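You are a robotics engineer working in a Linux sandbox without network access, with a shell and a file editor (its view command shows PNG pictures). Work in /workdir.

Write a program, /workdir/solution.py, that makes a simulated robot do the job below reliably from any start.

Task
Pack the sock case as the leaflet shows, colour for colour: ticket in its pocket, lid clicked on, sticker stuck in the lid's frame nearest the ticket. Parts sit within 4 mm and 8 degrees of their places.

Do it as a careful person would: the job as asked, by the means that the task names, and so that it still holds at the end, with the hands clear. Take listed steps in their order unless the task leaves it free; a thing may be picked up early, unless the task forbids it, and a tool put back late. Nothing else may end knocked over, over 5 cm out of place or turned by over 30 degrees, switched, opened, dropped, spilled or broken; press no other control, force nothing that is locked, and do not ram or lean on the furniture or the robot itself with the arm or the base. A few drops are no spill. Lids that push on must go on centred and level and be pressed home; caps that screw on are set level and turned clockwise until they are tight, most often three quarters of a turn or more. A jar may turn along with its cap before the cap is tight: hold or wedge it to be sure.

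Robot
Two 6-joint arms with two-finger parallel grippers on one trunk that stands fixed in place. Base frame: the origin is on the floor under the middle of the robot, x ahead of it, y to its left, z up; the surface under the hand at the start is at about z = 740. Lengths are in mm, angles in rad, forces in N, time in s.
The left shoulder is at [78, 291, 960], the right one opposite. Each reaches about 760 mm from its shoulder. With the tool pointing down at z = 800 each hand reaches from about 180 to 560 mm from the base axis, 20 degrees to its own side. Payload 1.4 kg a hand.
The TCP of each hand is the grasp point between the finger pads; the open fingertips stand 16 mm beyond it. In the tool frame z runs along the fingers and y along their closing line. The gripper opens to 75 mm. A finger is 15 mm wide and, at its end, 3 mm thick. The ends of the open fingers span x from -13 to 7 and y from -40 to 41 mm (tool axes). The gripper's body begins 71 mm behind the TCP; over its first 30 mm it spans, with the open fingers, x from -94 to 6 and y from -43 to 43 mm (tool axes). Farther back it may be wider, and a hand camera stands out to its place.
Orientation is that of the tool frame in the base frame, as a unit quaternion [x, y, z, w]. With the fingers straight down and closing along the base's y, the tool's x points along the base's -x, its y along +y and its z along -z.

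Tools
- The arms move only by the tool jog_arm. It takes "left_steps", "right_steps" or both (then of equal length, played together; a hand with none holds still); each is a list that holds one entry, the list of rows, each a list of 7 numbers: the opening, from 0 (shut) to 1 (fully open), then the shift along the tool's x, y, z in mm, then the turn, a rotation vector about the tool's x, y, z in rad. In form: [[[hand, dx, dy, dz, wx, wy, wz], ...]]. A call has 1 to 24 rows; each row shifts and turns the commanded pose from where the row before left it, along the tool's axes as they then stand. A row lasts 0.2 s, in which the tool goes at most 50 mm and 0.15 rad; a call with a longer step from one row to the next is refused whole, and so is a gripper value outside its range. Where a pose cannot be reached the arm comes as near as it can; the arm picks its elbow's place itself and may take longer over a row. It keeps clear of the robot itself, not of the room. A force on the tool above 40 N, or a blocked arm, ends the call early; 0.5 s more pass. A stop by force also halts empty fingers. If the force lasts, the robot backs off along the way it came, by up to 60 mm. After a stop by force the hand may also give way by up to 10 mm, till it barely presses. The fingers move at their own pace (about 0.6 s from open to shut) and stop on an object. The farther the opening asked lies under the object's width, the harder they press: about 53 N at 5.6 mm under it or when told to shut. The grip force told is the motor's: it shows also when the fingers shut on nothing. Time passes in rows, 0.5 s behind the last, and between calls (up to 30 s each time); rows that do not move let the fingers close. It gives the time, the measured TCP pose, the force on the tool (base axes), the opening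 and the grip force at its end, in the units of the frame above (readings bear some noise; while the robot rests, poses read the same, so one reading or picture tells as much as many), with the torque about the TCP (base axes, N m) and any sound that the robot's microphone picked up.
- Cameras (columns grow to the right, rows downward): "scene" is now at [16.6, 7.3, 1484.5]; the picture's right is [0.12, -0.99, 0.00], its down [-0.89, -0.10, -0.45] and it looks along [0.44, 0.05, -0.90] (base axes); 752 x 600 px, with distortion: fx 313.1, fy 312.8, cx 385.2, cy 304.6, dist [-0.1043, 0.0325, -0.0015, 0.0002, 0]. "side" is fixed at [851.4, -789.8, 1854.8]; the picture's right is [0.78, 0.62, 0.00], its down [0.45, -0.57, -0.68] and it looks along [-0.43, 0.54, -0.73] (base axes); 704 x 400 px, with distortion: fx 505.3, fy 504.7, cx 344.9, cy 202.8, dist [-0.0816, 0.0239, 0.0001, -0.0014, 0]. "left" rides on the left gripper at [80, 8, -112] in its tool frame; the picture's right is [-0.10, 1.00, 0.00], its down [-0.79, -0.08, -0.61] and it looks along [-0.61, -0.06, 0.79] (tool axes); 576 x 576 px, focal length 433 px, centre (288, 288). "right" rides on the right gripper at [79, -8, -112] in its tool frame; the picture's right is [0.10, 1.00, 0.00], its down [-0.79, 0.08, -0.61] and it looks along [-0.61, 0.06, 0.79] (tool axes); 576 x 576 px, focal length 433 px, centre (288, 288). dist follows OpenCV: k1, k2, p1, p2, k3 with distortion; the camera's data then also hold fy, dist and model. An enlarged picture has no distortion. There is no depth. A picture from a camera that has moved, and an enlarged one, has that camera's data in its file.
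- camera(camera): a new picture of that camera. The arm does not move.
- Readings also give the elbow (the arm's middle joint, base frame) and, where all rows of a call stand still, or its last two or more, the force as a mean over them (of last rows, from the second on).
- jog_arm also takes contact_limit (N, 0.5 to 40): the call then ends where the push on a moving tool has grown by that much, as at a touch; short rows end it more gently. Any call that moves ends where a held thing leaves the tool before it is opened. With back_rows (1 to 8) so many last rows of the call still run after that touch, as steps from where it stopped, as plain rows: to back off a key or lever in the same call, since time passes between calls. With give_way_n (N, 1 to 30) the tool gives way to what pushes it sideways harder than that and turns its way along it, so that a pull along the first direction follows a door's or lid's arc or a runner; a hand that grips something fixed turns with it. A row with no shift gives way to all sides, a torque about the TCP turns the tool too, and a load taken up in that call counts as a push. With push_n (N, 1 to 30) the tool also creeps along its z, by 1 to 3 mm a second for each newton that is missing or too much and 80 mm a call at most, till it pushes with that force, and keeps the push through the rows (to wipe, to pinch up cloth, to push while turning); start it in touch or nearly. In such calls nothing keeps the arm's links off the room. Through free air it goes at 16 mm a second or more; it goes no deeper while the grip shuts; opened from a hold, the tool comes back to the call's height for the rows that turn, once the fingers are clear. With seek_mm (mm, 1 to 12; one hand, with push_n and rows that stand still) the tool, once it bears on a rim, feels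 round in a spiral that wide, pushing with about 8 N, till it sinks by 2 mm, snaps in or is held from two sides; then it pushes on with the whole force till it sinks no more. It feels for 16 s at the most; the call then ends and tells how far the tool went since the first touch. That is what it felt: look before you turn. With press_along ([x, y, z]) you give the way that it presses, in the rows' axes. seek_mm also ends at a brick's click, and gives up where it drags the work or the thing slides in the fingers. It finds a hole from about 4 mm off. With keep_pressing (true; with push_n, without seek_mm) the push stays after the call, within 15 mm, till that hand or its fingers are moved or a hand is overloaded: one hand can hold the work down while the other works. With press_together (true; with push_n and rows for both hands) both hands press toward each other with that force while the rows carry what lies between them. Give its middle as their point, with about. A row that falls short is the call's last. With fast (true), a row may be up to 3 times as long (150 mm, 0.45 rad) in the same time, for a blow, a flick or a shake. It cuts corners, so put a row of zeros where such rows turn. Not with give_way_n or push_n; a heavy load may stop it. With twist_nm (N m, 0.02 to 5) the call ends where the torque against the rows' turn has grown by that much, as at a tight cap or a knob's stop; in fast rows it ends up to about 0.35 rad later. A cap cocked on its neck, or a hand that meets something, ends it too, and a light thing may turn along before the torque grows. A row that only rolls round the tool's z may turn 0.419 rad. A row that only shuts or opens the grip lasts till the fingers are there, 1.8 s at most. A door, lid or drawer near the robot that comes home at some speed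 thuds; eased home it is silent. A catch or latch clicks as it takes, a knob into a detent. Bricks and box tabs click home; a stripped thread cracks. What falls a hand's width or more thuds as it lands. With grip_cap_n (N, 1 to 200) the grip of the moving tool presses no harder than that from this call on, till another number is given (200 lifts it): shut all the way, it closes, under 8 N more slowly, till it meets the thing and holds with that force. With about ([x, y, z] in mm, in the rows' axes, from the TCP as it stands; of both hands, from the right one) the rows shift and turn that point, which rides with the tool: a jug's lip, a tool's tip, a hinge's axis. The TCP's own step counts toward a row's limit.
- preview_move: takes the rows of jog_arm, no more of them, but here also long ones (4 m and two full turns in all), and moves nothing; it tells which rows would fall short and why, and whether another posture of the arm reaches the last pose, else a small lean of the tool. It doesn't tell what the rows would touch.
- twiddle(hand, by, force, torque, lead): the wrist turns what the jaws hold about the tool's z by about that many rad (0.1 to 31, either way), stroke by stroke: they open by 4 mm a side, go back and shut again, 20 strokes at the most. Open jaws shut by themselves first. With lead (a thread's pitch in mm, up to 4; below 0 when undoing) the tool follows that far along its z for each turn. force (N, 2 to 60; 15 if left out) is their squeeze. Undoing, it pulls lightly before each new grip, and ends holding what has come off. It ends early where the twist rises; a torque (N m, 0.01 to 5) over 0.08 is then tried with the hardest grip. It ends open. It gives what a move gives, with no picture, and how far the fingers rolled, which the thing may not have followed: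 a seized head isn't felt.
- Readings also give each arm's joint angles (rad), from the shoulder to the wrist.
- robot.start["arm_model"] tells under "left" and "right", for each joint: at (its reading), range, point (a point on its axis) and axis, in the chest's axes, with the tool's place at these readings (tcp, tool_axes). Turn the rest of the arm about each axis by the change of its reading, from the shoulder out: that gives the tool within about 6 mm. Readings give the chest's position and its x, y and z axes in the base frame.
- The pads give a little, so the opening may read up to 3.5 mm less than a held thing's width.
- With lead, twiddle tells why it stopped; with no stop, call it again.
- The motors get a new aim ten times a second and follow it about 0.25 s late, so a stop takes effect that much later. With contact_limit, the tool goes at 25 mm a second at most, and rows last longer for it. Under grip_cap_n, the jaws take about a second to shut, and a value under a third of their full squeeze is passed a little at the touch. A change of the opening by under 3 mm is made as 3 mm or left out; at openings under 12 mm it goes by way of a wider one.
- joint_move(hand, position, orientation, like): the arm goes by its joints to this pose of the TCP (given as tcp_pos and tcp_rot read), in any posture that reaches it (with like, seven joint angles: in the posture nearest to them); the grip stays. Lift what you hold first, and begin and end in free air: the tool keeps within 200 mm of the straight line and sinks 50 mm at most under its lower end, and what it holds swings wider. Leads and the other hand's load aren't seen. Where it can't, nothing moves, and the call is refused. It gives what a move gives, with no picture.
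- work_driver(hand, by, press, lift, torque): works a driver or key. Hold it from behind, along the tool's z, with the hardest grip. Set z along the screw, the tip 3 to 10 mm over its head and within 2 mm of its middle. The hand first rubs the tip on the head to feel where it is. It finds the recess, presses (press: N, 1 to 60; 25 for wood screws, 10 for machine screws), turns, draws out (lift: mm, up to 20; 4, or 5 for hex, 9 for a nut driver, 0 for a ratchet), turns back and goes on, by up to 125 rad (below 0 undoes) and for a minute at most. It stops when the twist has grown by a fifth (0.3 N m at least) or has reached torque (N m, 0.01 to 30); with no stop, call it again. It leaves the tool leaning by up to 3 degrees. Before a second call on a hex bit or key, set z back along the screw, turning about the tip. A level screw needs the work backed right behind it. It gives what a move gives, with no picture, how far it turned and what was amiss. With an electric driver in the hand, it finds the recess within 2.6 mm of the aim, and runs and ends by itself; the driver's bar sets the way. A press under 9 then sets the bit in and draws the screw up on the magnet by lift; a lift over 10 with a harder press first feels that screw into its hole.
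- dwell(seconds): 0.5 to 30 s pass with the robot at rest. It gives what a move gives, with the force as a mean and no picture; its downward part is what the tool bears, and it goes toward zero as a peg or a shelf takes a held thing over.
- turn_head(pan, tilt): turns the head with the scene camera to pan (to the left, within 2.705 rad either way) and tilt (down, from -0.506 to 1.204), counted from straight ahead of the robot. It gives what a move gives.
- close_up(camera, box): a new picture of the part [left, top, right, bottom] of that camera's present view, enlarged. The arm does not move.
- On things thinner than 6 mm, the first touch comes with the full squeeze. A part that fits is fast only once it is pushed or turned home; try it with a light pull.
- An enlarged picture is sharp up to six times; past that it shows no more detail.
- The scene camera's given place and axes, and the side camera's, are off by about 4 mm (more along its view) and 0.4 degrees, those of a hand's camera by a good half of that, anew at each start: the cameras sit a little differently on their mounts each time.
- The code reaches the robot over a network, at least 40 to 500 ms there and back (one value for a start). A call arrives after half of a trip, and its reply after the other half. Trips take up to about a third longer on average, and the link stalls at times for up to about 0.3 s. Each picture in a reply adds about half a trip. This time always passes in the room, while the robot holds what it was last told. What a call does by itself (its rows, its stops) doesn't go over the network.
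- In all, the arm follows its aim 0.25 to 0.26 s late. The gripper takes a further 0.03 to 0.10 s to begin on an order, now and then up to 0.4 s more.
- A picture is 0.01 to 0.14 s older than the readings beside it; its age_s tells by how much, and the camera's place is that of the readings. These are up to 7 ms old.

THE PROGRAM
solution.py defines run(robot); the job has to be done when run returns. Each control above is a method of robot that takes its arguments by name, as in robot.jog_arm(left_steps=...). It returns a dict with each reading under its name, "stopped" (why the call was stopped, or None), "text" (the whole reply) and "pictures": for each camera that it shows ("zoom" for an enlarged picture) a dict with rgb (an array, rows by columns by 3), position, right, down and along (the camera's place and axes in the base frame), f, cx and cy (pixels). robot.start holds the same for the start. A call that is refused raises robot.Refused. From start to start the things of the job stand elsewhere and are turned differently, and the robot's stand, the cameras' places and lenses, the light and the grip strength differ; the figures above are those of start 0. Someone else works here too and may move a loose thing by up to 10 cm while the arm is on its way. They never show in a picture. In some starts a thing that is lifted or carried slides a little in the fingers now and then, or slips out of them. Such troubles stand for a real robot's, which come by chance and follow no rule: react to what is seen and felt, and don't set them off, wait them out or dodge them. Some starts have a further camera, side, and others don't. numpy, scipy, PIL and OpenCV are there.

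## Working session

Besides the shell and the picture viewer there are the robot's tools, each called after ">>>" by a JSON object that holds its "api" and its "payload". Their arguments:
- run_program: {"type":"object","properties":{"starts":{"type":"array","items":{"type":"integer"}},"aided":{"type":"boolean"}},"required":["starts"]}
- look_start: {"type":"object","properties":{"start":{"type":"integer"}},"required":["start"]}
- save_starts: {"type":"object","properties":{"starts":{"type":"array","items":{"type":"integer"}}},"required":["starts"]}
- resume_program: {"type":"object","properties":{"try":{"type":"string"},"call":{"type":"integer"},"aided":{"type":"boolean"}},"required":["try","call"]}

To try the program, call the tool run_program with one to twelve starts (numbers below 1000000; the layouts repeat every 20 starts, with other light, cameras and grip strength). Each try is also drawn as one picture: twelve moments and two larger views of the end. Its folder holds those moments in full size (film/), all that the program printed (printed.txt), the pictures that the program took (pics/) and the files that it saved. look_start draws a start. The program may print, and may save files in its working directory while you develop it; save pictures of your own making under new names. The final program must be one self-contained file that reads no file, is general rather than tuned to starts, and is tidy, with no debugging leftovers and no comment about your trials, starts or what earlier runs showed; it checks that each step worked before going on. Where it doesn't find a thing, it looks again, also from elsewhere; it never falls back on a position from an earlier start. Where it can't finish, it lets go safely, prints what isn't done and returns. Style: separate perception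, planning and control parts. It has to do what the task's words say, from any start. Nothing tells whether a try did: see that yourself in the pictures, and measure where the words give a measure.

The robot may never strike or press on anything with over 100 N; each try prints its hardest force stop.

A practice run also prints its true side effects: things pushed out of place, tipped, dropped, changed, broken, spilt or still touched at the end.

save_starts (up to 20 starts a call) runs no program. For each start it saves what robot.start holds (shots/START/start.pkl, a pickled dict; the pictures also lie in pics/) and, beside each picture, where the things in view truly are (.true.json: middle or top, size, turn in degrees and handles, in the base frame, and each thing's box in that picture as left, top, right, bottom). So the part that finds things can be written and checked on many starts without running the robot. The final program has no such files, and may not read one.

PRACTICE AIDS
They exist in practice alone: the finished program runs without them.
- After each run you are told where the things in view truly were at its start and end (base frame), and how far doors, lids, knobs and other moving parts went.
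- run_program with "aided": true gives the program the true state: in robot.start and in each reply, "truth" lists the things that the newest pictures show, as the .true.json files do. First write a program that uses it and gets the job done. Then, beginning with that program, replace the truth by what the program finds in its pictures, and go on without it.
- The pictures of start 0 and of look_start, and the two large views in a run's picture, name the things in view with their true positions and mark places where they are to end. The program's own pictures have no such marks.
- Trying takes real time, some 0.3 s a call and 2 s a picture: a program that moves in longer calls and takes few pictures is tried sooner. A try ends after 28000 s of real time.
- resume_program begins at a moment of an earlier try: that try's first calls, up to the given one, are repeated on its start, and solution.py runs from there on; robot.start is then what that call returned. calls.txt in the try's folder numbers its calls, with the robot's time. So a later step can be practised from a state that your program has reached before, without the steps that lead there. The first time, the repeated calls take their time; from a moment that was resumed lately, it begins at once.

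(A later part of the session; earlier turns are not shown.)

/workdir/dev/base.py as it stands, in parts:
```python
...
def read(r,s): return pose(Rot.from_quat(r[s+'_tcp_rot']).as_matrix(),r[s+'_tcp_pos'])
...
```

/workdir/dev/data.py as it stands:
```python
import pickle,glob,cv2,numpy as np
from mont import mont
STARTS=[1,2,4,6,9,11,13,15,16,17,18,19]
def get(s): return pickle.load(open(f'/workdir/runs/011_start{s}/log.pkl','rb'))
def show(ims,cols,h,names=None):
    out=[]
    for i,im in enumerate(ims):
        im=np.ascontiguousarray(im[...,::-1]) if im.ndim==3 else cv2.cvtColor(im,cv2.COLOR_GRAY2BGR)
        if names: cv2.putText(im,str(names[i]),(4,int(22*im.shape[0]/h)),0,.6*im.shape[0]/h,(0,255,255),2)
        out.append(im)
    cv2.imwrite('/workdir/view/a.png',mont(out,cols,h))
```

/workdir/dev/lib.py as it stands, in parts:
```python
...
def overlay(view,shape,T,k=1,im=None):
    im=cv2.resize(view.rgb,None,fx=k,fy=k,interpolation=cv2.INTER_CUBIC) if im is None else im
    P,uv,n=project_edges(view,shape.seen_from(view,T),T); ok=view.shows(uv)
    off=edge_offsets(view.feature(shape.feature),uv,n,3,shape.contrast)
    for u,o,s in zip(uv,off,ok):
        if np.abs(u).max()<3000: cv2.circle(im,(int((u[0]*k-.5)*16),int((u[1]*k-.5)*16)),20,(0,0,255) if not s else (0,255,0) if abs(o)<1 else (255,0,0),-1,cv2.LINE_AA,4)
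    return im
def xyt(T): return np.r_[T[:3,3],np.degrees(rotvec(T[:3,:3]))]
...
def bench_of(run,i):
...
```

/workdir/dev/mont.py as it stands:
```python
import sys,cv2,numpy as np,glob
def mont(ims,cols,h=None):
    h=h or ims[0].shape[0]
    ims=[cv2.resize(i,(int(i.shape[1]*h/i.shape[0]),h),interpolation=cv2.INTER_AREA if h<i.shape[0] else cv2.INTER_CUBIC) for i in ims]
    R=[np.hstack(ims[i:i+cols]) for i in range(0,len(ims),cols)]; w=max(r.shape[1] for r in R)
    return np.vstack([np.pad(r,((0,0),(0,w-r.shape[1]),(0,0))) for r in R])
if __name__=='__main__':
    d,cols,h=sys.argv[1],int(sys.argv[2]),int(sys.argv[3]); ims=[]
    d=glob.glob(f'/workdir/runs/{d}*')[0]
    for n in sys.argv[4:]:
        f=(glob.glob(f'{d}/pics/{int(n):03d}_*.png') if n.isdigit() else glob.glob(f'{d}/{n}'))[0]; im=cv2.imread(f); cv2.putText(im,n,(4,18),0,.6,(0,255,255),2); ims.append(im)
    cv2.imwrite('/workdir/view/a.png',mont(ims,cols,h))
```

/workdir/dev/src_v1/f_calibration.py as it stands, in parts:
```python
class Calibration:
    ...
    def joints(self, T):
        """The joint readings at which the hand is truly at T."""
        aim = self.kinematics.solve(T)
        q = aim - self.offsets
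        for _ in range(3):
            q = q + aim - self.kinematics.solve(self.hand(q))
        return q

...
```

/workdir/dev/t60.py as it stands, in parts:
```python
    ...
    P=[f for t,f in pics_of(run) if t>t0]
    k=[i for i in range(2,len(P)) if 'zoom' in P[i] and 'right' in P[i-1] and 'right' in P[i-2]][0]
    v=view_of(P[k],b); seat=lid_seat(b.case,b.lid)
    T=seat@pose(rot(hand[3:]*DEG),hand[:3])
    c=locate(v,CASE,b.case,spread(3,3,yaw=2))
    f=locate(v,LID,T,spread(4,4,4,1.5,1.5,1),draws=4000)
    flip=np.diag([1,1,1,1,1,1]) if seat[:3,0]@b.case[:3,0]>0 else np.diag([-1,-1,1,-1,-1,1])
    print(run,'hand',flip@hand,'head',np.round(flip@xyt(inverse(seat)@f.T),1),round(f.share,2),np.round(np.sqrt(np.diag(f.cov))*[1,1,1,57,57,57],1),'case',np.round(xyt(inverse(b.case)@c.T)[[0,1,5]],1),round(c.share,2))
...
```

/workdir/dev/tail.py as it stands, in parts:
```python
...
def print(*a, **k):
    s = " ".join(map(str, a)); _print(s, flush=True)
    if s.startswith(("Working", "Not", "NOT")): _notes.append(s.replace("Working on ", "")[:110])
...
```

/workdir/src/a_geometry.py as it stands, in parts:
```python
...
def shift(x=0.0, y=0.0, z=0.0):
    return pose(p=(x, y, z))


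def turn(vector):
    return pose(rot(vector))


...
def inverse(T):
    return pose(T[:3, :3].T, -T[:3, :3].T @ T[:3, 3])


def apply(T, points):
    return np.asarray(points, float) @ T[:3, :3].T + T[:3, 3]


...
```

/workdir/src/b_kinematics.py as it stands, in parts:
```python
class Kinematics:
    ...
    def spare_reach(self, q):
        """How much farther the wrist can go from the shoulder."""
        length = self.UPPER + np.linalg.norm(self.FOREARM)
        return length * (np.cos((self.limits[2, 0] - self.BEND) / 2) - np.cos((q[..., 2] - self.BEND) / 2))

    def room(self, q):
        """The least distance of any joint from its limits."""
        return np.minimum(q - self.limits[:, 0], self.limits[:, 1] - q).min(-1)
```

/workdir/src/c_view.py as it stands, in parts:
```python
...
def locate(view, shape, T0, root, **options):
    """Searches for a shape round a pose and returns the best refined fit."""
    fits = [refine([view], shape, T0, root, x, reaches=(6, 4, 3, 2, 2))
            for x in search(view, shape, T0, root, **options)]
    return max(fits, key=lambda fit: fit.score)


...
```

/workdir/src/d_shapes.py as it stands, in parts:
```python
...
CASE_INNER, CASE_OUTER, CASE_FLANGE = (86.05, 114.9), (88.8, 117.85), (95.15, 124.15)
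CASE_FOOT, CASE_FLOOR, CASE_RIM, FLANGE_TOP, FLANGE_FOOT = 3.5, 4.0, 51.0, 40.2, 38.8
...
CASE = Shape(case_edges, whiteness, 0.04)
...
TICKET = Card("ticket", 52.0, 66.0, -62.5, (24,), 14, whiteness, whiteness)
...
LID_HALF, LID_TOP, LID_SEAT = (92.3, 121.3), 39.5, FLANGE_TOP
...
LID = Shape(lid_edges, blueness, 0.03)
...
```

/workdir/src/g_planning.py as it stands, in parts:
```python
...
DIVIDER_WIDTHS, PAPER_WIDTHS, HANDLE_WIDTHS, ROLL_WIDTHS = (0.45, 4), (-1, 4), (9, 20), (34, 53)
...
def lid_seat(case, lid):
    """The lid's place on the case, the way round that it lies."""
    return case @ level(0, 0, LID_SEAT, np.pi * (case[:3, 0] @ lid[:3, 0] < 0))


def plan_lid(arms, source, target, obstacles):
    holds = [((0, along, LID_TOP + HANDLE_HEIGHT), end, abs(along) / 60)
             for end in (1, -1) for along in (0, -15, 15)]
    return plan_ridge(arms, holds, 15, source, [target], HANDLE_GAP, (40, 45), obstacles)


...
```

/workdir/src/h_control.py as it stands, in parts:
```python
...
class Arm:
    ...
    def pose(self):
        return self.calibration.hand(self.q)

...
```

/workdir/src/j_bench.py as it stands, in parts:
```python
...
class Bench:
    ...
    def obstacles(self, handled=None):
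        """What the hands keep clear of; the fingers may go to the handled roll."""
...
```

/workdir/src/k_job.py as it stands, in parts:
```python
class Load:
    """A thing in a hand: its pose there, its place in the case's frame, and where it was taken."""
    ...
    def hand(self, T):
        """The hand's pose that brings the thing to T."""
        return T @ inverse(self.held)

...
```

```bash
cd /workdir/dev; python3 - <<'E'
s=open('t60.py').read()
s=s.replace("if 'zoom' in P[i] and 'right' in P[i-1] and 'right' in P[i-2]][0]","if 'zoom' in P[i] and 'right' in P[i-1] and 'right' in P[i-2]]\n    if not k: continue\n    k=k[0]; hand=hand*(1 if hand[3]>0 else np.array([-1,-1,1,-1,-1,1]))")
s=s.replace("seat=lid_seat(b.case,b.lid)","seat=b.case@shift(z=LID_SEAT)")
s=s.replace("f=locate(v,LID,T,","cover=0\n    f=locate(v,LID,T,")
open('t60.py','w').write(s)
E
python3 t60.py
```

```text
038_start62 hand [-0.6  0.8 13.   2.1 -2.8 -0.2] head [-0.5  0.5 14.9  2.  -2.9 -0.2] 0.53 [1.1 0.5 1.5 0.4 0.4 0.1] case [-0.1  0.1  0. ] 0.71
038_start63 hand [ 0.5  0.5 10.6  1.8 -3.1  0. ] head [ 0.2  0.5 11.6  1.6 -3.4 -0. ] 0.51 [1.  0.7 1.2 0.6 0.4 0.3] case [-0.1 -0.  -0. ] 0.65
038_start64 hand [ 1.1  2.3 11.8  2.5 -3.1  0.1] head [-0.7 -0.4 12.6  2.4 -3.  -0.1] 0.51 [1.1 0.4 1.3 0.5 0.4 0.2] case [-0.1  0.1  0. ] 0.53
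038_start69 hand [ 0.2  0.4 13.3  2.4 -2.9 -0.2] head [-1.7  0.2 12.7  1.8 -3.  -0.5] 0.59 [1.2 0.4 1.6 0.4 0.4 0.1] case [-0.1  0.1 -0. ] 0.68
038_start95 hand [-0.4 -0.1 12.7  1.8 -2.4 -0.1] head [-0.4  0.8 14.5  1.9 -2.7  0. ] 0.59 [1.  0.4 1.3 0.4 0.4 0.1] case [-0.1 -0.  -0. ] 0.77
038_start97 hand [-0.3  1.6 15.4  2.3 -3.   0.1] head [-3.4  1.4 15.3  2.3 -2.8  0.3] 0.62 [1.1 0.3 1.6 0.5 0.4 0.1] case [-0.  -0.4  0. ] 0.55
039_start60 hand [-1.8 -0.9 11.5  1.7 -2.3  0. ] head [-0.5  0.6 14.1  1.8 -2.2  0.1] 0.67 [0.8 0.2 1.  0.3 0.2 0.1] case [-0.1  0.2  0. ] 0.52
039_start65 hand [-0.1  0.  14.7  2.2 -2.8 -0.2] head [ 0.9 -0.7 15.8  2.1 -2.9 -0.3] 0.57 [0.9 0.3 1.1 0.3 0.3 0.1] case [-0.1  0.  -0. ] 0.63
039_start66 hand [-0.9 -1.1 12.6  1.7 -2.6 -0.5] head [ 0.5 -0.4 13.4  1.8 -2.5 -0.5] 0.67 [0.9 0.3 1.2 0.3 0.2 0.1] case [-0.2  0.  -0. ] 0.69
039_start67 hand [ 1.8 -1.5 15.8  1.5 -3.4 -0.3] head [ 2.9 -3.7 17.1  0.5 -3.3 -0.5] 0.55 [1.  0.4 1.2 0.4 0.3 0.2] case [-0.1  0.  -0. ] 0.62
039_start68 hand [ 0.6  2.4 12.8  2.  -2.9 -0.1] head [-1.   0.3 13.8  2.  -2.8  0.1] 0.61 [1.2 0.5 1.6 0.4 0.3 0.1] case [-0.3 -0.   0.1] 0.73
039_start70 hand [-0.6 -0.5 12.7  1.8 -2.6 -0.2] head [ 0.7 -1.3 13.9  1.3 -2.6 -0.5] 0.55 [1.  0.4 1.3 0.4 0.4 0.1] case [-0.2  0.   0. ] 0.56
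039_start81 hand [ 0.9  2.5 12.7  2.2 -3.  -0.1] head [ 0.2 -0.2 13.6  2.2 -3.  -0.3] 0.69 [1.4 0.4 1.7 0.5 0.3 0.1] case [-0.1 -0.3 -0.1] 0.69
040_start118 hand [ 6.3  3.6 20.9  3.  -4.  -0.4] head [ 7.1  2.3 23.   3.  -3.9 -0.5] 0.68 [1.6 0.4 1.8 0.5 0.3 0.1] case [ 0.1 -0.1 -0. ] 0.7
040_start138 hand [ 0.1  1.5  9.6  2.5 -2.7 -0.2] head [ 1.1  0.3 10.8  2.6 -2.6 -0.4] 0.61 [1.6 0.4 1.9 0.5 0.3 0.1] case [-0.2 -0.1 -0.1] 0.73
040_start60 hand [-1.7 -1.   5.9  1.7 -2.5 -0.1] head [ 0.3  0.   9.1  1.7 -2.5 -0.1] 0.66 [0.8 0.2 1.  0.3 0.2 0.1] case [ 0.  0. -0.] 0.53
040_start67 hand [ 0.2  0.5 12.   2.2 -3.  -0.1] head [ 1.1 -0.2 13.1  2.4 -3.6  0.1] 0.58 [1.  0.4 1.2 0.4 0.3 0.2] case [-0.   0.1  0. ] 0.6
040_start68 hand [-1.4  0.3 11.8  2.1 -2.7  0. ] head [-2.6 -1.8 12.2  2.3 -2.9  0.2] 0.64 [1.2 0.4 1.6 0.4 0.3 0.1] case [-0.2  0.1  0. ] 0.74
040_start98 hand [ 2.8  1.6 10.   2.3 -3.2 -0.2] head [ 1.3  0.1  9.5  1.8 -3.4 -0. ] 0.58 [1.7 0.5 2.  0.6 0.4 0.2] case [-0.1 -0.1 -0.1] 0.71
```

View /workdir/view/a.png

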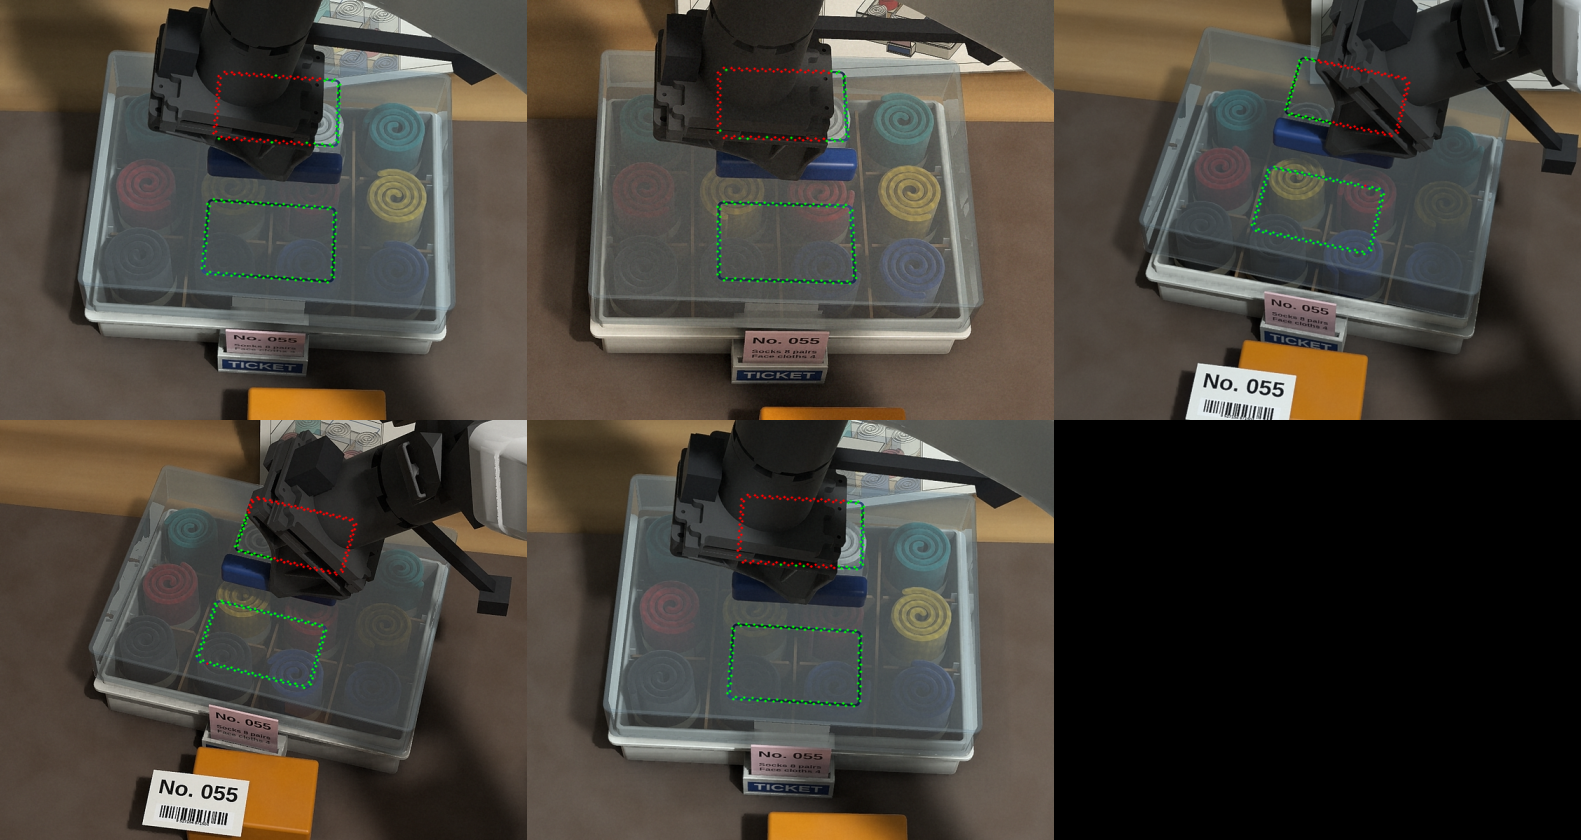

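```bash
cd /workdir/dev; cat ../src/b_kinematics.py ../src/f_calibration.py; cat > t61.py <<'E'
from lib import *
for run in ('040_start118','040_start138','039_start81','040_start98','040_start67'):
    b=bench_of(run,20)
    m=plan_lid(b.arms,b.lid,lid_seat(b.case,b.lid),b.obstacles()); arm=m.arm
    grasp=inverse(b.lid)@m.pick
    load=Load(arm,inverse(grasp),inverse(b.case)@m.place@inverse(grasp),HANDLE_WIDTHS)
    signs = np.sign(apply(inverse(b.case), arm.kinematics.base)) * (1, 1, 0)
    corner = pose(p=signs * (*CASE_OUTER, 0) + Z * LID_SEAT)
    def aim(case, out, height, rise):
        tilt = rise / 2 * np.array([-signs[1] / CASE_OUTER[1], signs[0] / CASE_OUTER[0], 0])
        return load.hand(case @ pose(p=out * signs + Z * (CASE_RIM - LID_SEAT + height)) @ corner @ turn(tilt) @ inverse(corner) @ load.place)
    print(run,round(m.merit,2),xyt(b.case),arm.kinematics.BEND)
    for a in ((0,32,0),(4.5,4,11),(4.5,-7,11),(-5,-11,11),(-5,-15,11),(-4,-15,0)):
        q=arm.calibration.joints(aim(b.case,*a)); print('  ',a,np.round(q,3),round(float(arm.kinematics.spare_reach(q)),1),round(float(arm.kinematics.room(q)),2))
E
python3 t61.py
```

```text
class Kinematics:
    """Closed-form model of an arm, in the right arm's sense of joint angles; it takes arrays too."""

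    SHOULDER, UPPER, WRIST = 20.0, 264.2, 74.1
    FOREARM = np.array([-60.2, 0.0, 244.9])
    HAND = np.array([44.1, 0.0, 166.4])
    BEND = np.arctan2(-FOREARM[0], FOREARM[2])

    def __init__(self, model):
        self.base = np.array([60.0, np.sign(model["point"][0][1]) * 300.0, 960.0])
        self.limits = np.array(model["range"])[[0, 1, 3, 4, 5, 6]] - np.c_[[0, 0, 0, 0, 1, 0]] * np.pi / 2
        if self.base[1] > 0:
            self.limits[[0, 4, 5]] = -self.limits[[0, 4, 5], ::-1]
        self.limits[2, 0] = self.BEND + 0.27

    def links(self, q):
        offsets = (self.base, X * self.SHOULDER, Z * self.UPPER, self.FOREARM, Z * self.WRIST, 0 * Z)
        planes = ((0, 1), (2, 0), (2, 0), (2, 0), (1, 2), (0, 1))
        T, frames = np.eye(4), []
        for offset, (i, j), angle in zip(offsets, planes, np.moveaxis(q, -1, 0)):
            step = np.tile(pose(p=offset), angle.shape + (1, 1))
            step[..., i, i] = step[..., j, j] = np.cos(angle)
            step[..., j, i], step[..., i, j] = np.sin(angle), -np.sin(angle)
            T = T @ step
            frames.append(T)
        return frames

    def forward(self, q):
        return self.links(q)[-1] @ pose(p=self.HAND)

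    def jacobian(self, q, point=(0, 0, 0)):
        """Twist of the tool, about a point of the tool, for each joint."""
        frames = self.links(q)
        at = frames[-1] @ np.r_[self.HAND + point, 1]
        axes = np.stack([T[..., :3, k] for T, k in zip(frames, (2, 1, 1, 1, 0, 2))], -1)
        levers = np.stack([at[..., :3] - T[..., :3, 3] for T in frames], -1)
        return np.concatenate([np.cross(axes, levers, axis=-2), axes], -2)

    def solve(self, T):
        """Joint angles for a pose; out of reach the elbow lies straight."""
        R = T[..., :3, :3]
        wrist = T[..., :3, 3] - R @ self.HAND - self.base
        swing = np.arctan2(wrist[..., 1], wrist[..., 0])
        c, s = np.cos(swing)[..., None], np.sin(swing)[..., None]
        outward, sideways = c * R[..., 0, :] + s * R[..., 1, :], c * R[..., 1, :] - s * R[..., 0, :]
        lean = np.arctan2(outward[..., 2], R[..., 2, 2]) % (2 * np.pi)
        r = np.hypot(wrist[..., 0], wrist[..., 1]) - self.SHOULDER - self.WRIST * np.sin(lean)
        h = wrist[..., 2] - self.WRIST * np.cos(lean)
        a, b = self.UPPER, np.linalg.norm(self.FOREARM)
        fold = np.arccos(np.clip((r * r + h * h - a * a - b * b) / (2 * a * b), -1, 1))
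        shoulder = np.arctan2(r, h) - np.arctan2(b * np.sin(fold), a + b * np.cos(fold))
        elbow = fold + self.BEND
        return np.stack([swing, shoulder, elbow, lean - shoulder - elbow,
                         np.arcsin(np.clip(-sideways[..., 2], -1, 1)),
                         np.arctan2(sideways[..., 0], sideways[..., 1])], -1)

    def readings(self, q):
        """Joint angles as the robot gives them."""
        q = q * ((-1, 1, 1, 1, -1, -1) if self.base[1] > 0 else 1)
        return [*q[:2].tolist(), 0.0, *(q[2:] + (0, 0, np.pi / 2, 0)).tolist()]

    def spare_reach(self, q):
        """How much farther the wrist can go from the shoulder."""
        length = self.UPPER + np.linalg.norm(self.FOREARM)
        return length * (np.cos((self.limits[2, 0] - self.BEND) / 2) - np.cos((q[..., 2] - self.BEND) / 2))

    def room(self, q):
        """The least distance of any joint from its limits."""
        return np.minimum(q - self.limits[:, 0], self.limits[:, 1] - q).min(-1)


class Calibration:
    """Where a hand truly is at given joint readings, learnt from its camera's views of the case."""

    OFFSETS = np.array([1.0, 1.5, 1.5, 3.0, 3.0, 3.0]) * DEG
    SAG = np.array([0.6, 0.6, 0.6, 0.6]) * DEG
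    STAND = np.array([5.0, 5.0, 3.0, 0.3 * DEG, 0.3 * DEG, 0.3 * DEG])
    MOUNT = np.array([0.4, 0.4, 0.4, 0.3 * DEG, 0.3 * DEG, 0.3 * DEG])
    SCATTER = np.array([0.6, 0.6, 0.6, 0.2 * DEG, 0.2 * DEG, 0.2 * DEG])
    SIGMA = np.r_[OFFSETS, SAG, STAND, MOUNT]

    def __init__(self, kinematics):
        self.kinematics = kinematics
        self.x = np.zeros(len(self.SIGMA))
        self.root = np.eye(len(self.SIGMA))
        self.seen = []

    @property
    def offsets(self):
        return self.x[:6] * self.OFFSETS

    def hand(self, q, x=None):
        offsets, sag, stand, mount = np.split((self.x if x is None else x) * self.SIGMA, (6, 10, 16))
        levers = -self.kinematics.jacobian(q, (-44, 0, -100))[..., 2, :] / (1, 400, 300, 140, 70, 1)
        T = self.kinematics.forward(q + offsets + np.r_[0, sag, 0] * levers)
        base = pose(p=self.kinematics.base)
        return displaced(base, stand) @ inverse(base) @ T @ pose(rot(mount[3:]), mount[:3])

    def joints(self, T):
        """The joint readings at which the hand is truly at T."""
        aim = self.kinematics.solve(T)
        q = aim - self.offsets
        for _ in range(3):
            q = q + aim - self.kinematics.solve(self.hand(q))
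        return q

    def doubt(self, q):
        """Square root of the covariance of the hand's twist."""
        T = self.hand(q)
        slope = np.stack([difference(T, self.hand(q, self.x + 0.01 * column)) * 100
                          for column in self.root.T], 1)
        return np.linalg.cholesky(slope @ slope.T + np.diag(self.SCATTER ** 2))

    def learn(self, q, T, cov):
        self.seen.append((q, T, np.linalg.inv(np.linalg.cholesky(cov + np.diag(self.SCATTER ** 2)))))
        result = least_squares(lambda x: np.concatenate(
            [x] + [weight @ difference(T, self.hand(q, x)) for q, T, weight in self.seen]), self.x)
        self.x = result.x
        self.root = np.linalg.cholesky(np.linalg.inv(result.jac.T @ result.jac))


def corrected_eye(view, seen):
    """The pose that puts the scene camera's case level on the mat, and the correction for it."""
    ray = seen[:3, 3] - view.eye
    case = level(*(view.eye + ray * (MAT - view.eye[2]) / ray[2]), heading(seen))
    return case, case @ inverse(seen)


040_start118 0.61 [537.56  60.7  749.     0.     0.    -3.73] 0.24103561758774106
   (0, 32, 0) [ 0.49  0.97  0.89  0.67 -0.72 -0.79] 22.4 0.38
   (4.5, 4, 11) [ 0.48  0.86  1.2   0.4  -0.73 -0.79] 53.8 0.69
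   (4.5, -7, 11) [ 0.48  0.87  1.22  0.36 -0.73 -0.79] 56.2 0.71
   (-5, -11, 11) [ 0.49  0.93  1.12  0.4  -0.72 -0.79] 44.9 0.61
   (-5, -15, 11) [ 0.49  0.94  1.13  0.38 -0.72 -0.79] 45.7 0.62
   (-4, -15, 0) [ 0.49  1.03  0.95  0.54 -0.72 -0.79] 27.8 0.44
040_start138 0.69 [531.64  60.86 749.     0.     0.    -6.77] 0.24103561758774106
   (0, 32, 0) [ 0.53  0.94  0.9   0.7  -0.61 -0.74] 23.3 0.39
   (4.5, 4, 11) [ 0.52  0.82  1.22  0.42 -0.61 -0.74] 56.4 0.71
   (4.5, -7, 11) [ 0.52  0.83  1.25  0.39 -0.61 -0.74] 59.1 0.73
   (-5, -11, 11) [ 0.53  0.9   1.15  0.42 -0.61 -0.73] 47.3 0.64
   (-5, -15, 11) [ 0.53  0.9   1.15  0.41 -0.61 -0.73] 48.2 0.64
   (-4, -15, 0) [ 0.53  1.    0.97  0.56 -0.61 -0.73] 29.5 0.46
039_start81 0.5 [533.33  62.   749.     0.     0.    -6.52] 0.24103561758774106
   (0, 32, 0) [ 0.52  0.98  0.84  0.77 -0.64 -0.73] 18.6 0.33
   (4.5, 4, 11) [ 0.51  0.85  1.18  0.48 -0.64 -0.73] 51.1 0.67
   (4.5, -7, 11) [ 0.51  0.86  1.2   0.45 -0.64 -0.73] 53.8 0.69
   (-5, -11, 11) [ 0.52  0.93  1.1   0.48 -0.64 -0.73] 42.3 0.59
   (-5, -15, 11) [ 0.52  0.93  1.11  0.47 -0.64 -0.73] 43.1 0.6
   (-4, -15, 0) [ 0.52  1.03  0.92  0.63 -0.64 -0.73] 24.8 0.41
040_start98 0.9 [523.65  65.48 749.     0.     0.   -10.79] 0.24103561758774106
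   (0, 32, 0) [ 0.55  0.89  0.96  0.72 -0.5  -0.68] 28.4 0.45
   (4.5, 4, 11) [ 0.56  0.78  1.26  0.46 -0.49 -0.68] 61.4 0.75
   (4.5, -7, 11) [ 0.56  0.79  1.29  0.42 -0.49 -0.68] 64.3 0.78
   (-5, -11, 11) [ 0.56  0.85  1.19  0.45 -0.49 -0.68] 52.5 0.68
   (-5, -15, 11) [ 0.56  0.86  1.2   0.44 -0.49 -0.68] 53.5 0.69
   (-4, -15, 0) [ 0.55  0.96  1.03  0.59 -0.5  -0.68] 35.0 0.52
040_start67 1.0 [459.71 -11.97 749.     0.     0.    -0.34] 0.24103561758774106
   (0, 32, 0) [ 0.59  0.85  0.95  1.17 -0.28 -0.99] 27.4 0.36
   (4.5, 4, 11) [ 0.58  0.71  1.27  0.91 -0.29 -0.99] 62.3 0.62
   (4.5, -7, 11) [ 0.58  0.72  1.3   0.88 -0.29 -0.99] 66.1 0.66
   (-5, -11, 11) [ 0.59  0.78  1.21  0.9  -0.28 -0.99] 55.1 0.63
   (-5, -15, 11) [ 0.59  0.78  1.22  0.89 -0.28 -0.99] 56.3 0.65
   (-4, -15, 0) [ 0.59  0.9   1.05  1.02 -0.28 -0.99] 37.2 0.51
```

```bash
cd /workdir; grep -l "held thing left" runs/0[23]*/printed.txt runs/04*/printed.txt | while read f; do echo "## $f"; grep -B4 -A4 -m1 '! stopped.*held thing left' $f | grep -v '^ *settle' | cut -c1-130 | sed -e 's/; the commanded.*//' -e 's/ \+/ /g'| grep -E 'stopped|Working|gap|at \[|rolls|held' | cut -c1-110; done | head -90; cat src/l_cards.py
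```

```text
## runs/031_start21/printed.txt
 gap 46.5 [ 1.9 0.2 0.7 -0.3 -0.1 -0.1]
 ! stopped in row 6 (left hand): the held thing left the tool
Working on a teal roll in its cell: the left arm was stopped: stopped in row 6 (left hand): the held thing lef
 rolls [('tea', 386, 434), ('bla', 546, 314), ('red', 493, 524), ('red', 341, 316), ('blu', 489, 266), ('yel',
## runs/032_start33/printed.txt
 gap 45.9 [ 0.2 0.6 -0.2 -0.4 -0.4 -0.2]
 ! stopped in row 7 (left hand): the held thing left the tool
Working on a yellow roll in its cell: the left arm was stopped: stopped in row 7 (left hand): the held thing l
 rolls [('blu', 543, 351), ('yel', 468, 290), ('blu', 441, 418), ('bla', 367, 188), ('yel', 630, 435), ('bla',
## runs/032_start56/printed.txt
 gap 45.8 [-0.8 -0.8 0.6 -0.1 0.2 -0.3]
 ! stopped in row 10 (left hand): the held thing left the tool
Working on a yellow roll stood up: the left arm was stopped: stopped in row 10 (left hand): the held thing lef
 rolls [('blu', 423, 168), ('blu', 292, 434), ('bla', 296, 102), ('bla', 346, 165)]
## runs/036_start74/printed.txt
 gap 46.0 [-0.1 1.6 -0.2 -0.1 -0.3 -0. ]
 ! stopped in row 6 (left hand): the held thing left the tool
Working on a black roll in its cell: the left arm was stopped: stopped in row 6 (left hand): the held thing le
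 rolls [('blu', 248, 511), ('blu', 347, 256), ('bla', 253, 176)]
## runs/036_start78/printed.txt
 gap 46.4 [-1.6 -1.3 -0.1 0.3 -0.5 0.1]
 ! stopped in row 8 (left hand): the held thing left the tool
Working on a white roll stood up: the left arm was stopped: stopped in row 8 (left hand): the held thing left 
 rolls [('blu', 414, 510), ('bla', 426, 262), ('blu', 510, 264), ('yel', 343, 450), ('red', 510, 346), ('red',
## runs/038_start79/printed.txt
 gap 45.8 [-0.5 -0.8 0.8 0.3 -0.6 0.2]
 ! stopped in row 8 (left hand): the held thing left the tool
Working on a black roll in its cell: the left arm was stopped: stopped in row 8 (left hand): the held thing le
 rolls [('blu', 305, 72), ('bla', 465, 155), ('blu', 259, 356)]
## runs/039_start81/printed.txt
 gap 1.2 [-0.2 0.6 -0.3 -0.1 -0. -0. ]
 ! stopped in row 5 (right hand): the held thing left the tool
Working on the short divider in its place: the right arm was stopped: stopped in row 5 (right hand): the held 
## runs/040_start118/printed.txt
 gap 45.8 [-0.2 0. 1.6 -0.2 0.2 0.3]
 ! stopped in row 12 (left hand): the held thing left the tool
Working on a white roll stood up: the left arm was stopped: stopped in row 12 (left hand): the held thing left
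 rolls [('whi', 439, 300)]
 rolls [('whi', 439, 300)]
## runs/040_start65/printed.txt
 gap 15.4 [-1.3 -0.4 -0.2 -0.1 -0.3 -0.1]
 ! stopped in row 23 (right hand): the held thing left the tool
Working on the lid clicked on: the right arm was stopped: stopped in row 23 (right hand): the held thing left 
## runs/040_start81/printed.txt
 gap 46.5 [ 0.5 -1.6 0.3 0.3 -0.1 0.2]
 ! stopped in row 13 (left hand): the held thing left the tool
Working on a teal roll in its cell: the left arm was stopped: stopped in row 13 (left hand): the held thing le
 rolls [('tea', 456, 374), ('blu', 492, 259), ('red', 343, 310), ('red', 496, 516), ('yel', 507, 366), ('yel',
class CardStep:
    """A card goes from the rack into a narrow place, its near corner first."""

    WIDTHS = DIVIDER_WIDTHS
    seat_doubt, tolerance = (1, 1, 3, 1.5, 0.5, 0.5), 12.0

    def __init__(self, bench, card, places, mouth, play):
        self.bench, self.card, self.places, self.mouth, self.play = bench, card, places, mouth, play
        self.name = f"the {card.name} in its place"
        self.released = False
        self.amiss = None

    def take(self):
        bench, card = self.bench, self.card
        if self.released and self.done():
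            return None
        bench.find_case()
        if self.amiss is None:
            bench.find_rack()
        source = bench.rack @ card.in_rack if self.amiss is None else bench.case @ self.amiss
        move = feasible(plan_card(bench.arms, card, source, [bench.case @ T for T in self.places],
                                  bench.obstacles()), card.name)
        arm, grasp = move.arm, inverse(source) @ move.pick
        arm.grip(CARD_GAP)
        arm.travel(raised(move.pick, 50), TRAVEL_HEIGHT)
        source = self.sight(arm, arm.look())
        tc("source", source)  #D
        hand = close_on(arm, source @ grasp, source, self.WIDTHS, card.name)
        bench.racked = [other for other in bench.racked if other is not card]
        self.released = False
        load = Load(arm, pinched(hand, source, grasp), inverse(bench.case) @ move.place @ inverse(grasp),
                    self.WIDTHS)
        arm.move(raised(arm.pose, 35), step=8, free=False)
        tc("lifted", load.pose, arm)  #D
        return load

    def sight(self, arm, view):
        """The card's pose, in the rack or where it stands amiss, as a hand's camera shows it."""
        bench, card = self.bench, self.card
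        if self.amiss is None:
            shape, T = card.racked, bench.sight_rack(arm, view) @ card.in_rack
        else:
            shape, T = card.top, bench.sight_case(arm, view, least=0.45) @ self.amiss
        root = spread(1, 1, 0.5, 0.3, 0.5, 0.4, T) * (1 if self.amiss is None else 2)
        fit = locate(view, shape, T, root, draws=1500, first=8)
        print("   racked", round(fit.share, 2), fit.count, xyt(inverse(T) @ fit.T))  #D
        dump("racked", view, (shape, fit.T))  #D
        if fit.share < 0.33 * bench.strictness:
            raise Trouble(f"the {card.name} isn't seen where it should stand")
        return fit.T

    def corner(self, load):
        """The card's near lower corner."""
        return shift(y=np.sign(inverse(load.held)[1, 3]) * self.card.length / 2)

    def aim(self, load, case, gap, height, tilt=0.0, side=0.0, swing=0.0):
        """The hand's pose with the card's near lower corner that far from its end of the place.

        The far end is higher by tilt and to the side by swing.
        """
        corner, length = self.corner(load), self.card.length
        end = np.sign(corner[1, 3])
        return load.hand(case @ load.place @ shift(side, end * (self.play - gap), height) @ corner
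                         @ turn(end * np.array([-tilt, 0, swing]) / length) @ inverse(corner))

    def where(self, load, case):
        """The gap and the height of the card's near lower corner."""
        corner = self.corner(load)
        _, along, height = (inverse(case @ load.place @ corner) @ load.pose @ corner)[:3, 3]
        print("   at", np.round([_, self.play - along * np.sign(corner[1, 3]), height], 1), xyt(inverse(case @ load.place) @ load.pose)[3:], load.arm.force)  #D
        return self.play - along * np.sign(corner[1, 3]), height

    def sight_case(self, load, view, doubt=1.0):
        return self.bench.sight_case(load.arm, view, [apply(load.pose, self.card.corners())], doubt=doubt)

    def steady(self, load, case, T, within, tries=8):
        return load.arm.settle(T, within, (load.held @ self.corner(load))[:3, 3], case @ load.place, tries)

    def seat(self, load, case, gap):
        """Pushes the card home and lets go, unless it is held up."""
        arm = load.arm
        arm.move(self.aim(load, case, gap, -7), step=5, free=False)
        if self.where(load, case)[1] > 10:
            return False
        tc("seated", load.pose, arm)  #D
        arm.relax()
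        arm.grip(CARD_GAP)
        self.released = True
        arm.move(raised(arm.pose, 30), step=10, free=False)
        return True

    def tipped(self, seat):
        """Poses, with their doubt, in which a card may stand askew."""
        return []

    def done(self):
        """Looks whether the card is down; if it stands amiss, notes how."""
        bench, card = self.bench, self.card
        if not self.released:
            return False
        bench.find_case()
        seat = bench.case @ self.places[0]
        guesses = [(seat, spread(*self.seat_doubt, seat))] + self.tipped(seat)
        fits = [locate(bench.shown, card.top, T, root, draws=2500, first=8) for T, root in guesses]
        fit = max(fits, key=lambda fit: fit.score)
        off = np.linalg.norm(apply(inverse(seat) @ fit.T, card.corners()) - card.corners(), axis=1).max()
        print("  seated", round(fit.share, 2), xyt(inverse(seat) @ fit.T), round(off, 1), [round(f.score) for f in fits])  #D
        dump("seated", bench.shown, (card.top, fit.T))  #D
        if fit.share < 0.35 * bench.strictness:
            raise Trouble(f"the {card.name} isn't seen in the case")
        self.amiss = inverse(bench.case) @ fit.T if off > self.tolerance else None
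        return self.amiss is None


class DividerStep(CardStep):
    """The near corner goes under the rim and up to the wall; then the far end clears its wall."""

    TILT = 22.0

    def __init__(self, bench, card, place, gate):
        self.between_guides = abs(place[0, 0]) > 0.5
        span = CASE_INNER[1] if self.between_guides else CASE_INNER[0]
        super().__init__(bench, card, either_way(place), CASE_RIM - CASE_FLOOR, span - card.length / 2)
        self.gate = gate
        if self.between_guides:
            self.seat_doubt, self.tolerance = (2.5, 1, 0.3, 0.1, 0.5, 1), 4.2

    def tipped(self, seat):
        """A divider that covers the rim at one end stands on the floor with the other."""
        half, guesses = self.card.length / 2, []
        for end in (-1, 1):
            if card_on_rim(self.bench.shown, seat @ shift(0, -end * (half + self.play + 1.4), self.mouth)):
                foot = seat @ shift(y=end * (half - 10))
                T = foot @ turn(-X * end * np.arcsin(self.mouth / (2 * half - 10))) @ shift(y=-end * half)
                guesses.append((T, carry((T - foot)[:3, 3]) @ spread(4, 8, 0.3, 0.6, 1, 1.5, seat)))
        return guesses

    def heights(self, load, case):
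        """How high over the floor the near and the far lower corner are."""
        self.where(load, case)  #D
        corner = self.corner(load)[:3, 3]
        return apply(inverse(case @ load.place) @ load.pose, [corner, -corner])[:, 2]

    def look(self, load):
        """Looks how the card now lies in the hand, and returns the case's pose."""
        view = load.arm.look()
        load.check_pivot(view, self.card.top)
        return self.sight_case(load, view, 2.0)

    def put(self, load):
        bench, arm = self.bench, load.arm
        arm.travel(self.aim(load, bench.case, 4, self.mouth + 16, self.TILT), TRAVEL_HEIGHT + 15)
        view = arm.look()
        load.check(view, self.card.held, self.card.name, (2, 0.5, 1.2, 0.5, 0.9, 0.12), 0.3)
        case = self.sight_case(load, view)
        tc("hover", load.pose, arm, case)  #D
        for gap, push, depth in ((4.5, 4, 7), (8, 6, 5), (11, 8, 9)):
            self.enter(load, case, gap, push, depth)
            case = self.look(load)
            if self.heights(load, case).max() < self.mouth - 2 and self.lower(load, case):
                return
            arm.move(self.aim(load, case, 1, self.mouth + 2, self.TILT), step=4, free=False)
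            case = self.look(load)
        raise Trouble(f"the {self.card.name} doesn't go down")

    def enter(self, load, case, gap, push, depth):
        """Pushes the near corner against its wall and, still pushing, takes the far end under the rim."""
        arm, mouth = load.arm, self.mouth
        over, inside = (self.aim(load, case, gap, height, self.TILT) for height in (mouth + 5, mouth - depth))
        arm.move(over, step=5, free=False)
        self.steady(load, case, over, (0.8, 1, 1.5, 0.7, 0.7, 0.3))
        arm.move(inside, step=4, free=False)
        self.steady(load, case, inside, (1, 2, 3, 1.5, 1.5, 0.4), 3)
        self.where(load, case)  #D
        arm.move(self.aim(load, case, -push, mouth - depth, self.TILT), step=3, free=False)
        self.where(load, case)  #D
        ends = np.full(2, mouth - 9.0)
        for _ in range(3):
            arm.move(self.aim(load, case, 0.5 - push, ends[0], ends[1] - ends[0]), step=3, free=False)
            high = self.heights(load, case) - (mouth - 9)
            if high.max() < 4:
                break
            ends -= 0.7 * high

    def lower(self, load, case):
        """Sweeps the card sideways till both ends have found their slots, and seats it."""
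        arm, gate = load.arm, self.gate
        gap = min(self.where(load, case)[0], 1.5) + 0.4 * (not self.between_guides)
        for sweep, start in ((1.5, 0), (3.0, 7), (4.5, 0)):
            level_over = self.aim(load, case, gap, gate - start)
            arm.move(level_over, step=4, free=False)
            if not start:
                self.steady(load, case, level_over, (0.7, 3, 5, 1, 1, 0.25), 5)
            arm.move(*[self.aim(load, case, gap - 0.7, gate - max(4 + 2 * k, start),
                                **{"swing": 1.5 * side} if self.between_guides else {"side": side})
                       for k, side in enumerate(sweep * np.array([0, 1, -1, 1, -1, 0]))], step=2, free=False)
            case = self.look(load)
            near, far = self.heights(load, case)
            if far > self.mouth - 4:
                return False
            if near < gate - 7 and far < gate - 3 and self.seat(load, case, gap):
                return True
        return False


class TicketStep(CardStep):
    """The ticket is measured in the hand over the bare mat, where it shows best.

    It is aimed at the front of its slot, since a hand that comes down strays outward.
    """

    TILT, WIDTHS = 12.0, PAPER_WIDTHS

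    def __init__(self, bench):
        super().__init__(bench, TICKET, [POCKET], POCKET_TOP - POCKET[2, 3], SLOT_HALF - TICKET.length / 2)

    def put(self, load):
        bench, arm, mouth = self.bench, load.arm, self.mouth
        over = self.aim(load, bench.case, 7, mouth + 18, self.TILT)
        beside = bench.case @ shift(-32, 70 * np.sign(arm.kinematics.base[1]), 25) @ inverse(bench.case)
        arm.travel(beside @ over, TRAVEL_HEIGHT + 15)
        load.check(arm.look(), TICKET.held, "ticket", (1.5, 0.4, 1.2, 0.6, 1, 0.5), 0.35)
        tc("beside", load.pose, arm)  #D
        arm.move(raised(over, 25), over, step=10)
        case = self.sight_case(load, arm.look())
        tc("hover", load.pose, arm, case)  #D

        def aim(*where, **options):
            return self.aim(load, case, *where, **options)

        for middle in (-1.0, -2.2, 0.2, -3.2):
            above = aim(7, mouth + 5, self.TILT, side=middle)
            arm.move(above, step=4, free=False)
            self.steady(load, case, above, (0.5, 1.5, 1.5, 1, 1, 0.6))
            arm.move(*[aim(7, mouth + 1 - 1.7 * k, self.TILT, side=middle + side)
                       for k, side in enumerate((0, 0, -1, 1, -1, 0.5))], step=2, free=False)
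            self.where(load, case)  #D
            arm.move(aim(-2.5, mouth - 8, self.TILT), aim(-2, mouth - 9), aim(-1, mouth - 15), step=3, free=False)
            gap, height = self.where(load, case)
            if height < mouth - 7 and self.seat(load, case, gap + 0.5):
                bench.ticket_in = True
                return
        raise Trouble("the ticket doesn't go into its pocket")
```

```bash
cd /workdir; for d in runs/040_*; do echo "$(basename $d) $(awk '/^== 19/{f=1} /^== 20/{f=0} f' $d/printed.txt | grep -E '  at \[|seated|Working' | sed -E 's/ +/ /g; s/\] \[[^]]*\] \[.*/]/' | tail -7 | tr '\n' ';')"; done | cut -c1-250; ls runs/040_start98 | grep seated.png | tail -1; ls runs/040_start98 | grep stuck.png | tail -1; ls runs/040_start60 | grep -E 'stuck.png|lid.png' | tail -12 | tr '\n' ' '; awk '/^== 20/{f=1} f' runs/040_start60/printed.txt | grep -E 'find|^  lid' | cut -c1-100 | head -12
```

```text
040_start118  at [ 2.5 8.4 18.8]; at [ 0.4 1.3 12.2]; at [-1. 2.4 1.8]; seated 0.84 [-0.2 0.7 0.1 -0.8 -0. -0. ] 1.8 [36];
040_start138  at [ 2.7 9. 24.1]; at [ 3. 7.4 24.2]; at [ 0.6 9.9 24.2]; at [ 0.5 -0.9 15.3]; at [ 0.4 -1. 1. ]; seated 0.84 [ 0.6 -0.4 2. 0.3 0.1 0. ] 2.3 [36];
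040_start60  at [-1.5 6.5 23.9]; at [-2.1 -0.4 8. ]; at [-1.7 -1. -0.3]; seated 0.85 [-0.5 -0.1 0.2 0.4 -0.1 0.1] 0.9 [45];
040_start65  at [ 0.1 5.5 16.5]; at [-0.3 -1.3 11. ]; at [-0. -0.4 2.9]; seated 0.92 [ 0.3 0.2 3. 0.1 0.1 -0. ] 3.1 [50];
040_start67  at [ 1.6 8.8 26.1]; at [ 1.8 8. 27. ]; at [ 1. 7.4 20.2]; at [-0.2 -0.2 13. ]; at [0.3 0.9 3.7]; seated 0.93 [ 0.7 0.8 1.9 -0.6 0.2 -0.1] 2.8 [51];
040_start68  at [ 1.9 6.1 19.3]; at [0.5 1.9 9.9]; at [1.7 2.8 3.8]; seated 0.9 [ 0.5 -0.7 2.1 0.7 0.2 0.2] 2.9 [40];
040_start81  at [ 1.9 8.9 19.4]; at [ 1. -0.7 11.7]; at [0.8 0.4 2.5]; seated 0.86 [ 0.6 -0.7 1.7 0.9 0.2 0.1] 2.8 [37];
040_start98  at [-1. 8. 25.2]; at [ 0.4 11.6 24.9]; at [ 0.6 9.9 25.2]; at [-2.8 6.6 20.3]; at [-3.1 0.9 12.6]; at [-3.2 2.2 -1.4]; seated 0.92 [-2.4 1.7 -7.9 -1.9 -0.7 -0.3] 10.1 [24];
d164_seated.png
d183_stuck.png
d003_lid.png d204_lid.png d205_lid.png d212_lid.png d213_lid.png d219_lid.png d225_lid.png d226_stuck.png d227_lid.png d228_lid.png d229_stuck.png   find case [461.5  -7.2 749.    0.    0.   -1.4] 0.8
  find lid [ 473.1 -316.4  749.     0.     0.     0.1] 1.0
  find case [461.3 -12.8 749.    0.    0.   -1.4] 0.61
  find case [461.3 -12.8 749.    0.    0.   -1.4] 0.61
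  find case [461.3 -12.8 749.    0.    0.   -1.4] 0.61
  find case [461.3 -12.9 749.    0.    0.   -1.4] 0.61
  find lid [463.   -7.4 789.2  -0.    0.   -1.4] 0.94
  lid [ 1.6  5.5 40.2 -0.   0.   0. ]
  find lid [463.   -7.4 789.2  -0.    0.   -1.4] 0.94
  find sticker's block [289.6 -36.3 749.    0.    0.    0.3] 0.68
  find sticker's block [289.6 -36.4 749.    0.    0.    0.1] 0.56
  find sticker's block [456.9  -8.4 749.    0.    0.   -1.5] 0.33
```

```bash
cd /workdir; python3 dev/mont.py 040_start98 2 560 'd164*png' 'd183*png'; awk '/^== 19/{f=1} /^== 20/{f=0} f' runs/040_start98/printed.txt | cut -c1-150
```

```text
== 19 the ticket in its place 1761.3
  find case [523.3  65.4 749.    0.    0.  -10.8] 0.84
  find rack [ 381.1 -199.2  749.     0.     0.    -1.3] 0.8
  plan ticket right 1.0 pitch 20
   sight rack 0.99 176 [-3.4  0.1  2.4  0.1  0.3  0.3]
   racked 0.91 49 [ 0.2 -0.6 -0.1  0.1 -0.1  0.1]
     settle 0 [-1.3  1.3 -0.7  0.3  0.2  0.2]
     settle 0 [-0.3 -0.5  1.   0.4 -0.1 -0.2]
   gap 0.4 [-0.6 -1.2  1.3  0.1  0.2 -0.3]
   held 0.83 56 [ 0.4 -1.  -0.4 -0.3 -0.2 -0.1] | 0.83 56 [ 0.4 -1.  -0.5 -0.5 -0.2 -0.1]
   sight case 0.89 57 [-2.8  1.6  0.2  0.   0.3  0.3]
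     settle 2 [ 0.4 -0.1  1.2 -0.3 -0.  -0. ]
   at [-0.8  5.7 23.8] [13.7 -0.2 -0.2] [-6.  -4.1  4.2]
   at [-0.7  5.9 24.9] [ 2.2 -0.3  0.1] [-3.3 -3.1  6.5]
     settle 2 [ 0.1  0.9  0.3 -0.1  0.1  0.2]
   at [-1.1  7.3 24.8] [13.9 -0.6 -0.1] [-7.6 -5.1  4.6]
   at [-1.   8.  25.2] [ 2.3 -0.1  0.3] [-2.7 -3.7  5.8]
     settle 5 [-0.1  1.3  0.6 -0.1  0.4 -0.2]
   at [ 0.4 11.6 24.9] [14.4 -0.   0.4] [-7.6 -6.5  4.1]
   at [ 0.6  9.9 25.2] [ 2.4 -0.4  0.2] [-6.  -5.6  6.6]
         [-0.2 -3.2 -2.1 -0.5 -0.3 -0.2] [ -6. -33.  23. -24. -11.  14.] [ 6.3  5.7 -0.3]
         [ 0.6 -0.2 -1.3  0.2 -0.4 -0.1] [ -9. -26.  15.   4.   7.  10.] [ 2.3  2.8 -1.2]
         [-1.6 -0.3 -0.1 -0.1 -0.1  0.1] [ -7.  20.   8. -11.   7.   9.] [-0.8  0.1  1.9]
         [ 0.9  1.6  0.6  0.4 -0.5  0. ] [ 8. 14. 12.  5.  5. 10.] [-0.6 -0.8  0.8]
         [ 0.4  1.7  2.3  0.6 -0.4  0.1] [  7.  15.  -8. -22.   4.   9.] [-4.8 -5.4  0.3]
         [-0.1 -2.1 -0.1  0.   0.  -0.1] [  5. -30.  -8. -15.   3.  10.] [ 1.5  0.3 -2. ]
         [-0.2  0.5  0.4  0.3 -0.3  0.1] [ -8. -33.  16.   6.   6.  11.] [ 2.8  3.3 -1.1]
     settle 6 [-0.2  0.5  0.4  0.3 -0.3  0.1]
   at [-2.8  6.6 20.3] [13.4 -0.1 -0.1] [-7.3 -4.   1. ]
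   at [-3.1  0.9 12.6] [0.5 0.6 0.3] [-4.  -4.4  2.7]
   at [-3.2  2.2 -1.4] [ 0.3  0.4 -0.2] [-2.1 -1.7  4.2]
  find case [523.6  65.5 749.    0.    0.  -10.8] 0.82
  seated 0.92 [-2.4  1.7 -7.9 -1.9 -0.7 -0.3] 10.1 [24]
```

View /workdir/view/a.png

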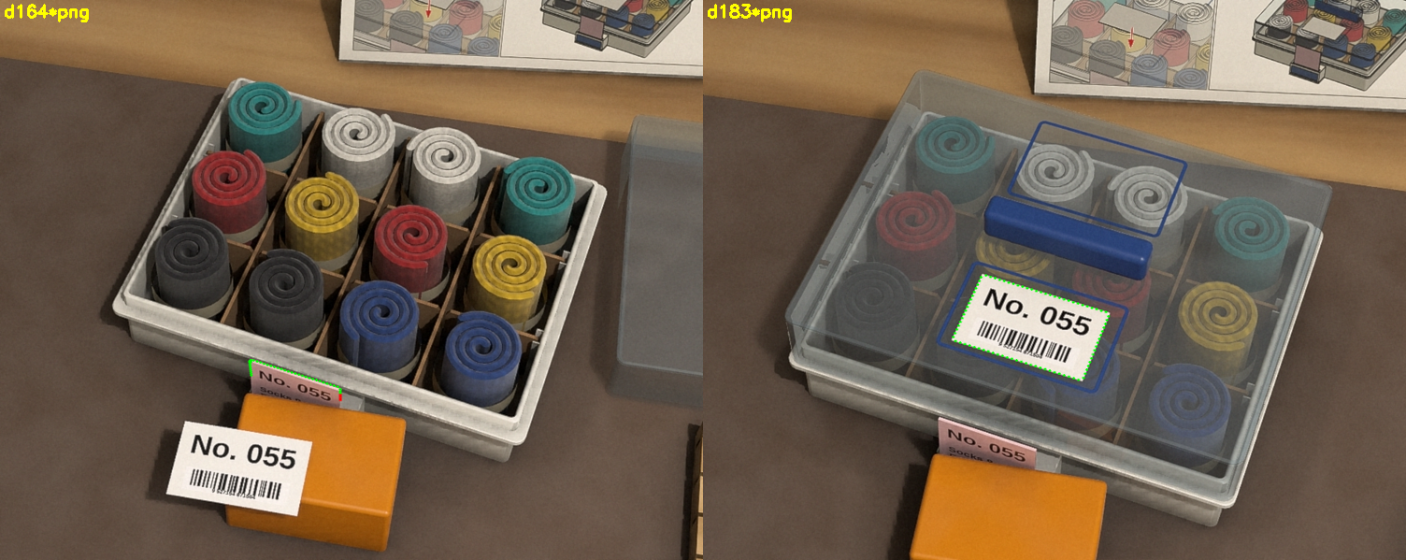

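```bash
cd /workdir; ls runs/040_start98 | grep -E '^d1(59|6[0-3]).*png'; cd dev; cat > t62.py <<'E'
from lib import *
v,Th=load('040_start98/d161'); v2,Tc=load('040_start98/d162')
ims=[]
for vv,sh,T in ((v,TICKET.held,Th),(v2,CASE,Tc)):
    im=overlay(vv,sh,T,2.5); ims.append(im[100:1000,300:1200])
show(ims,2,700)
E
python3 t62.py
```

```text
d159_rack.png
d160_racked.png
d161_held.png
d162_case.png
d163_case.png
```

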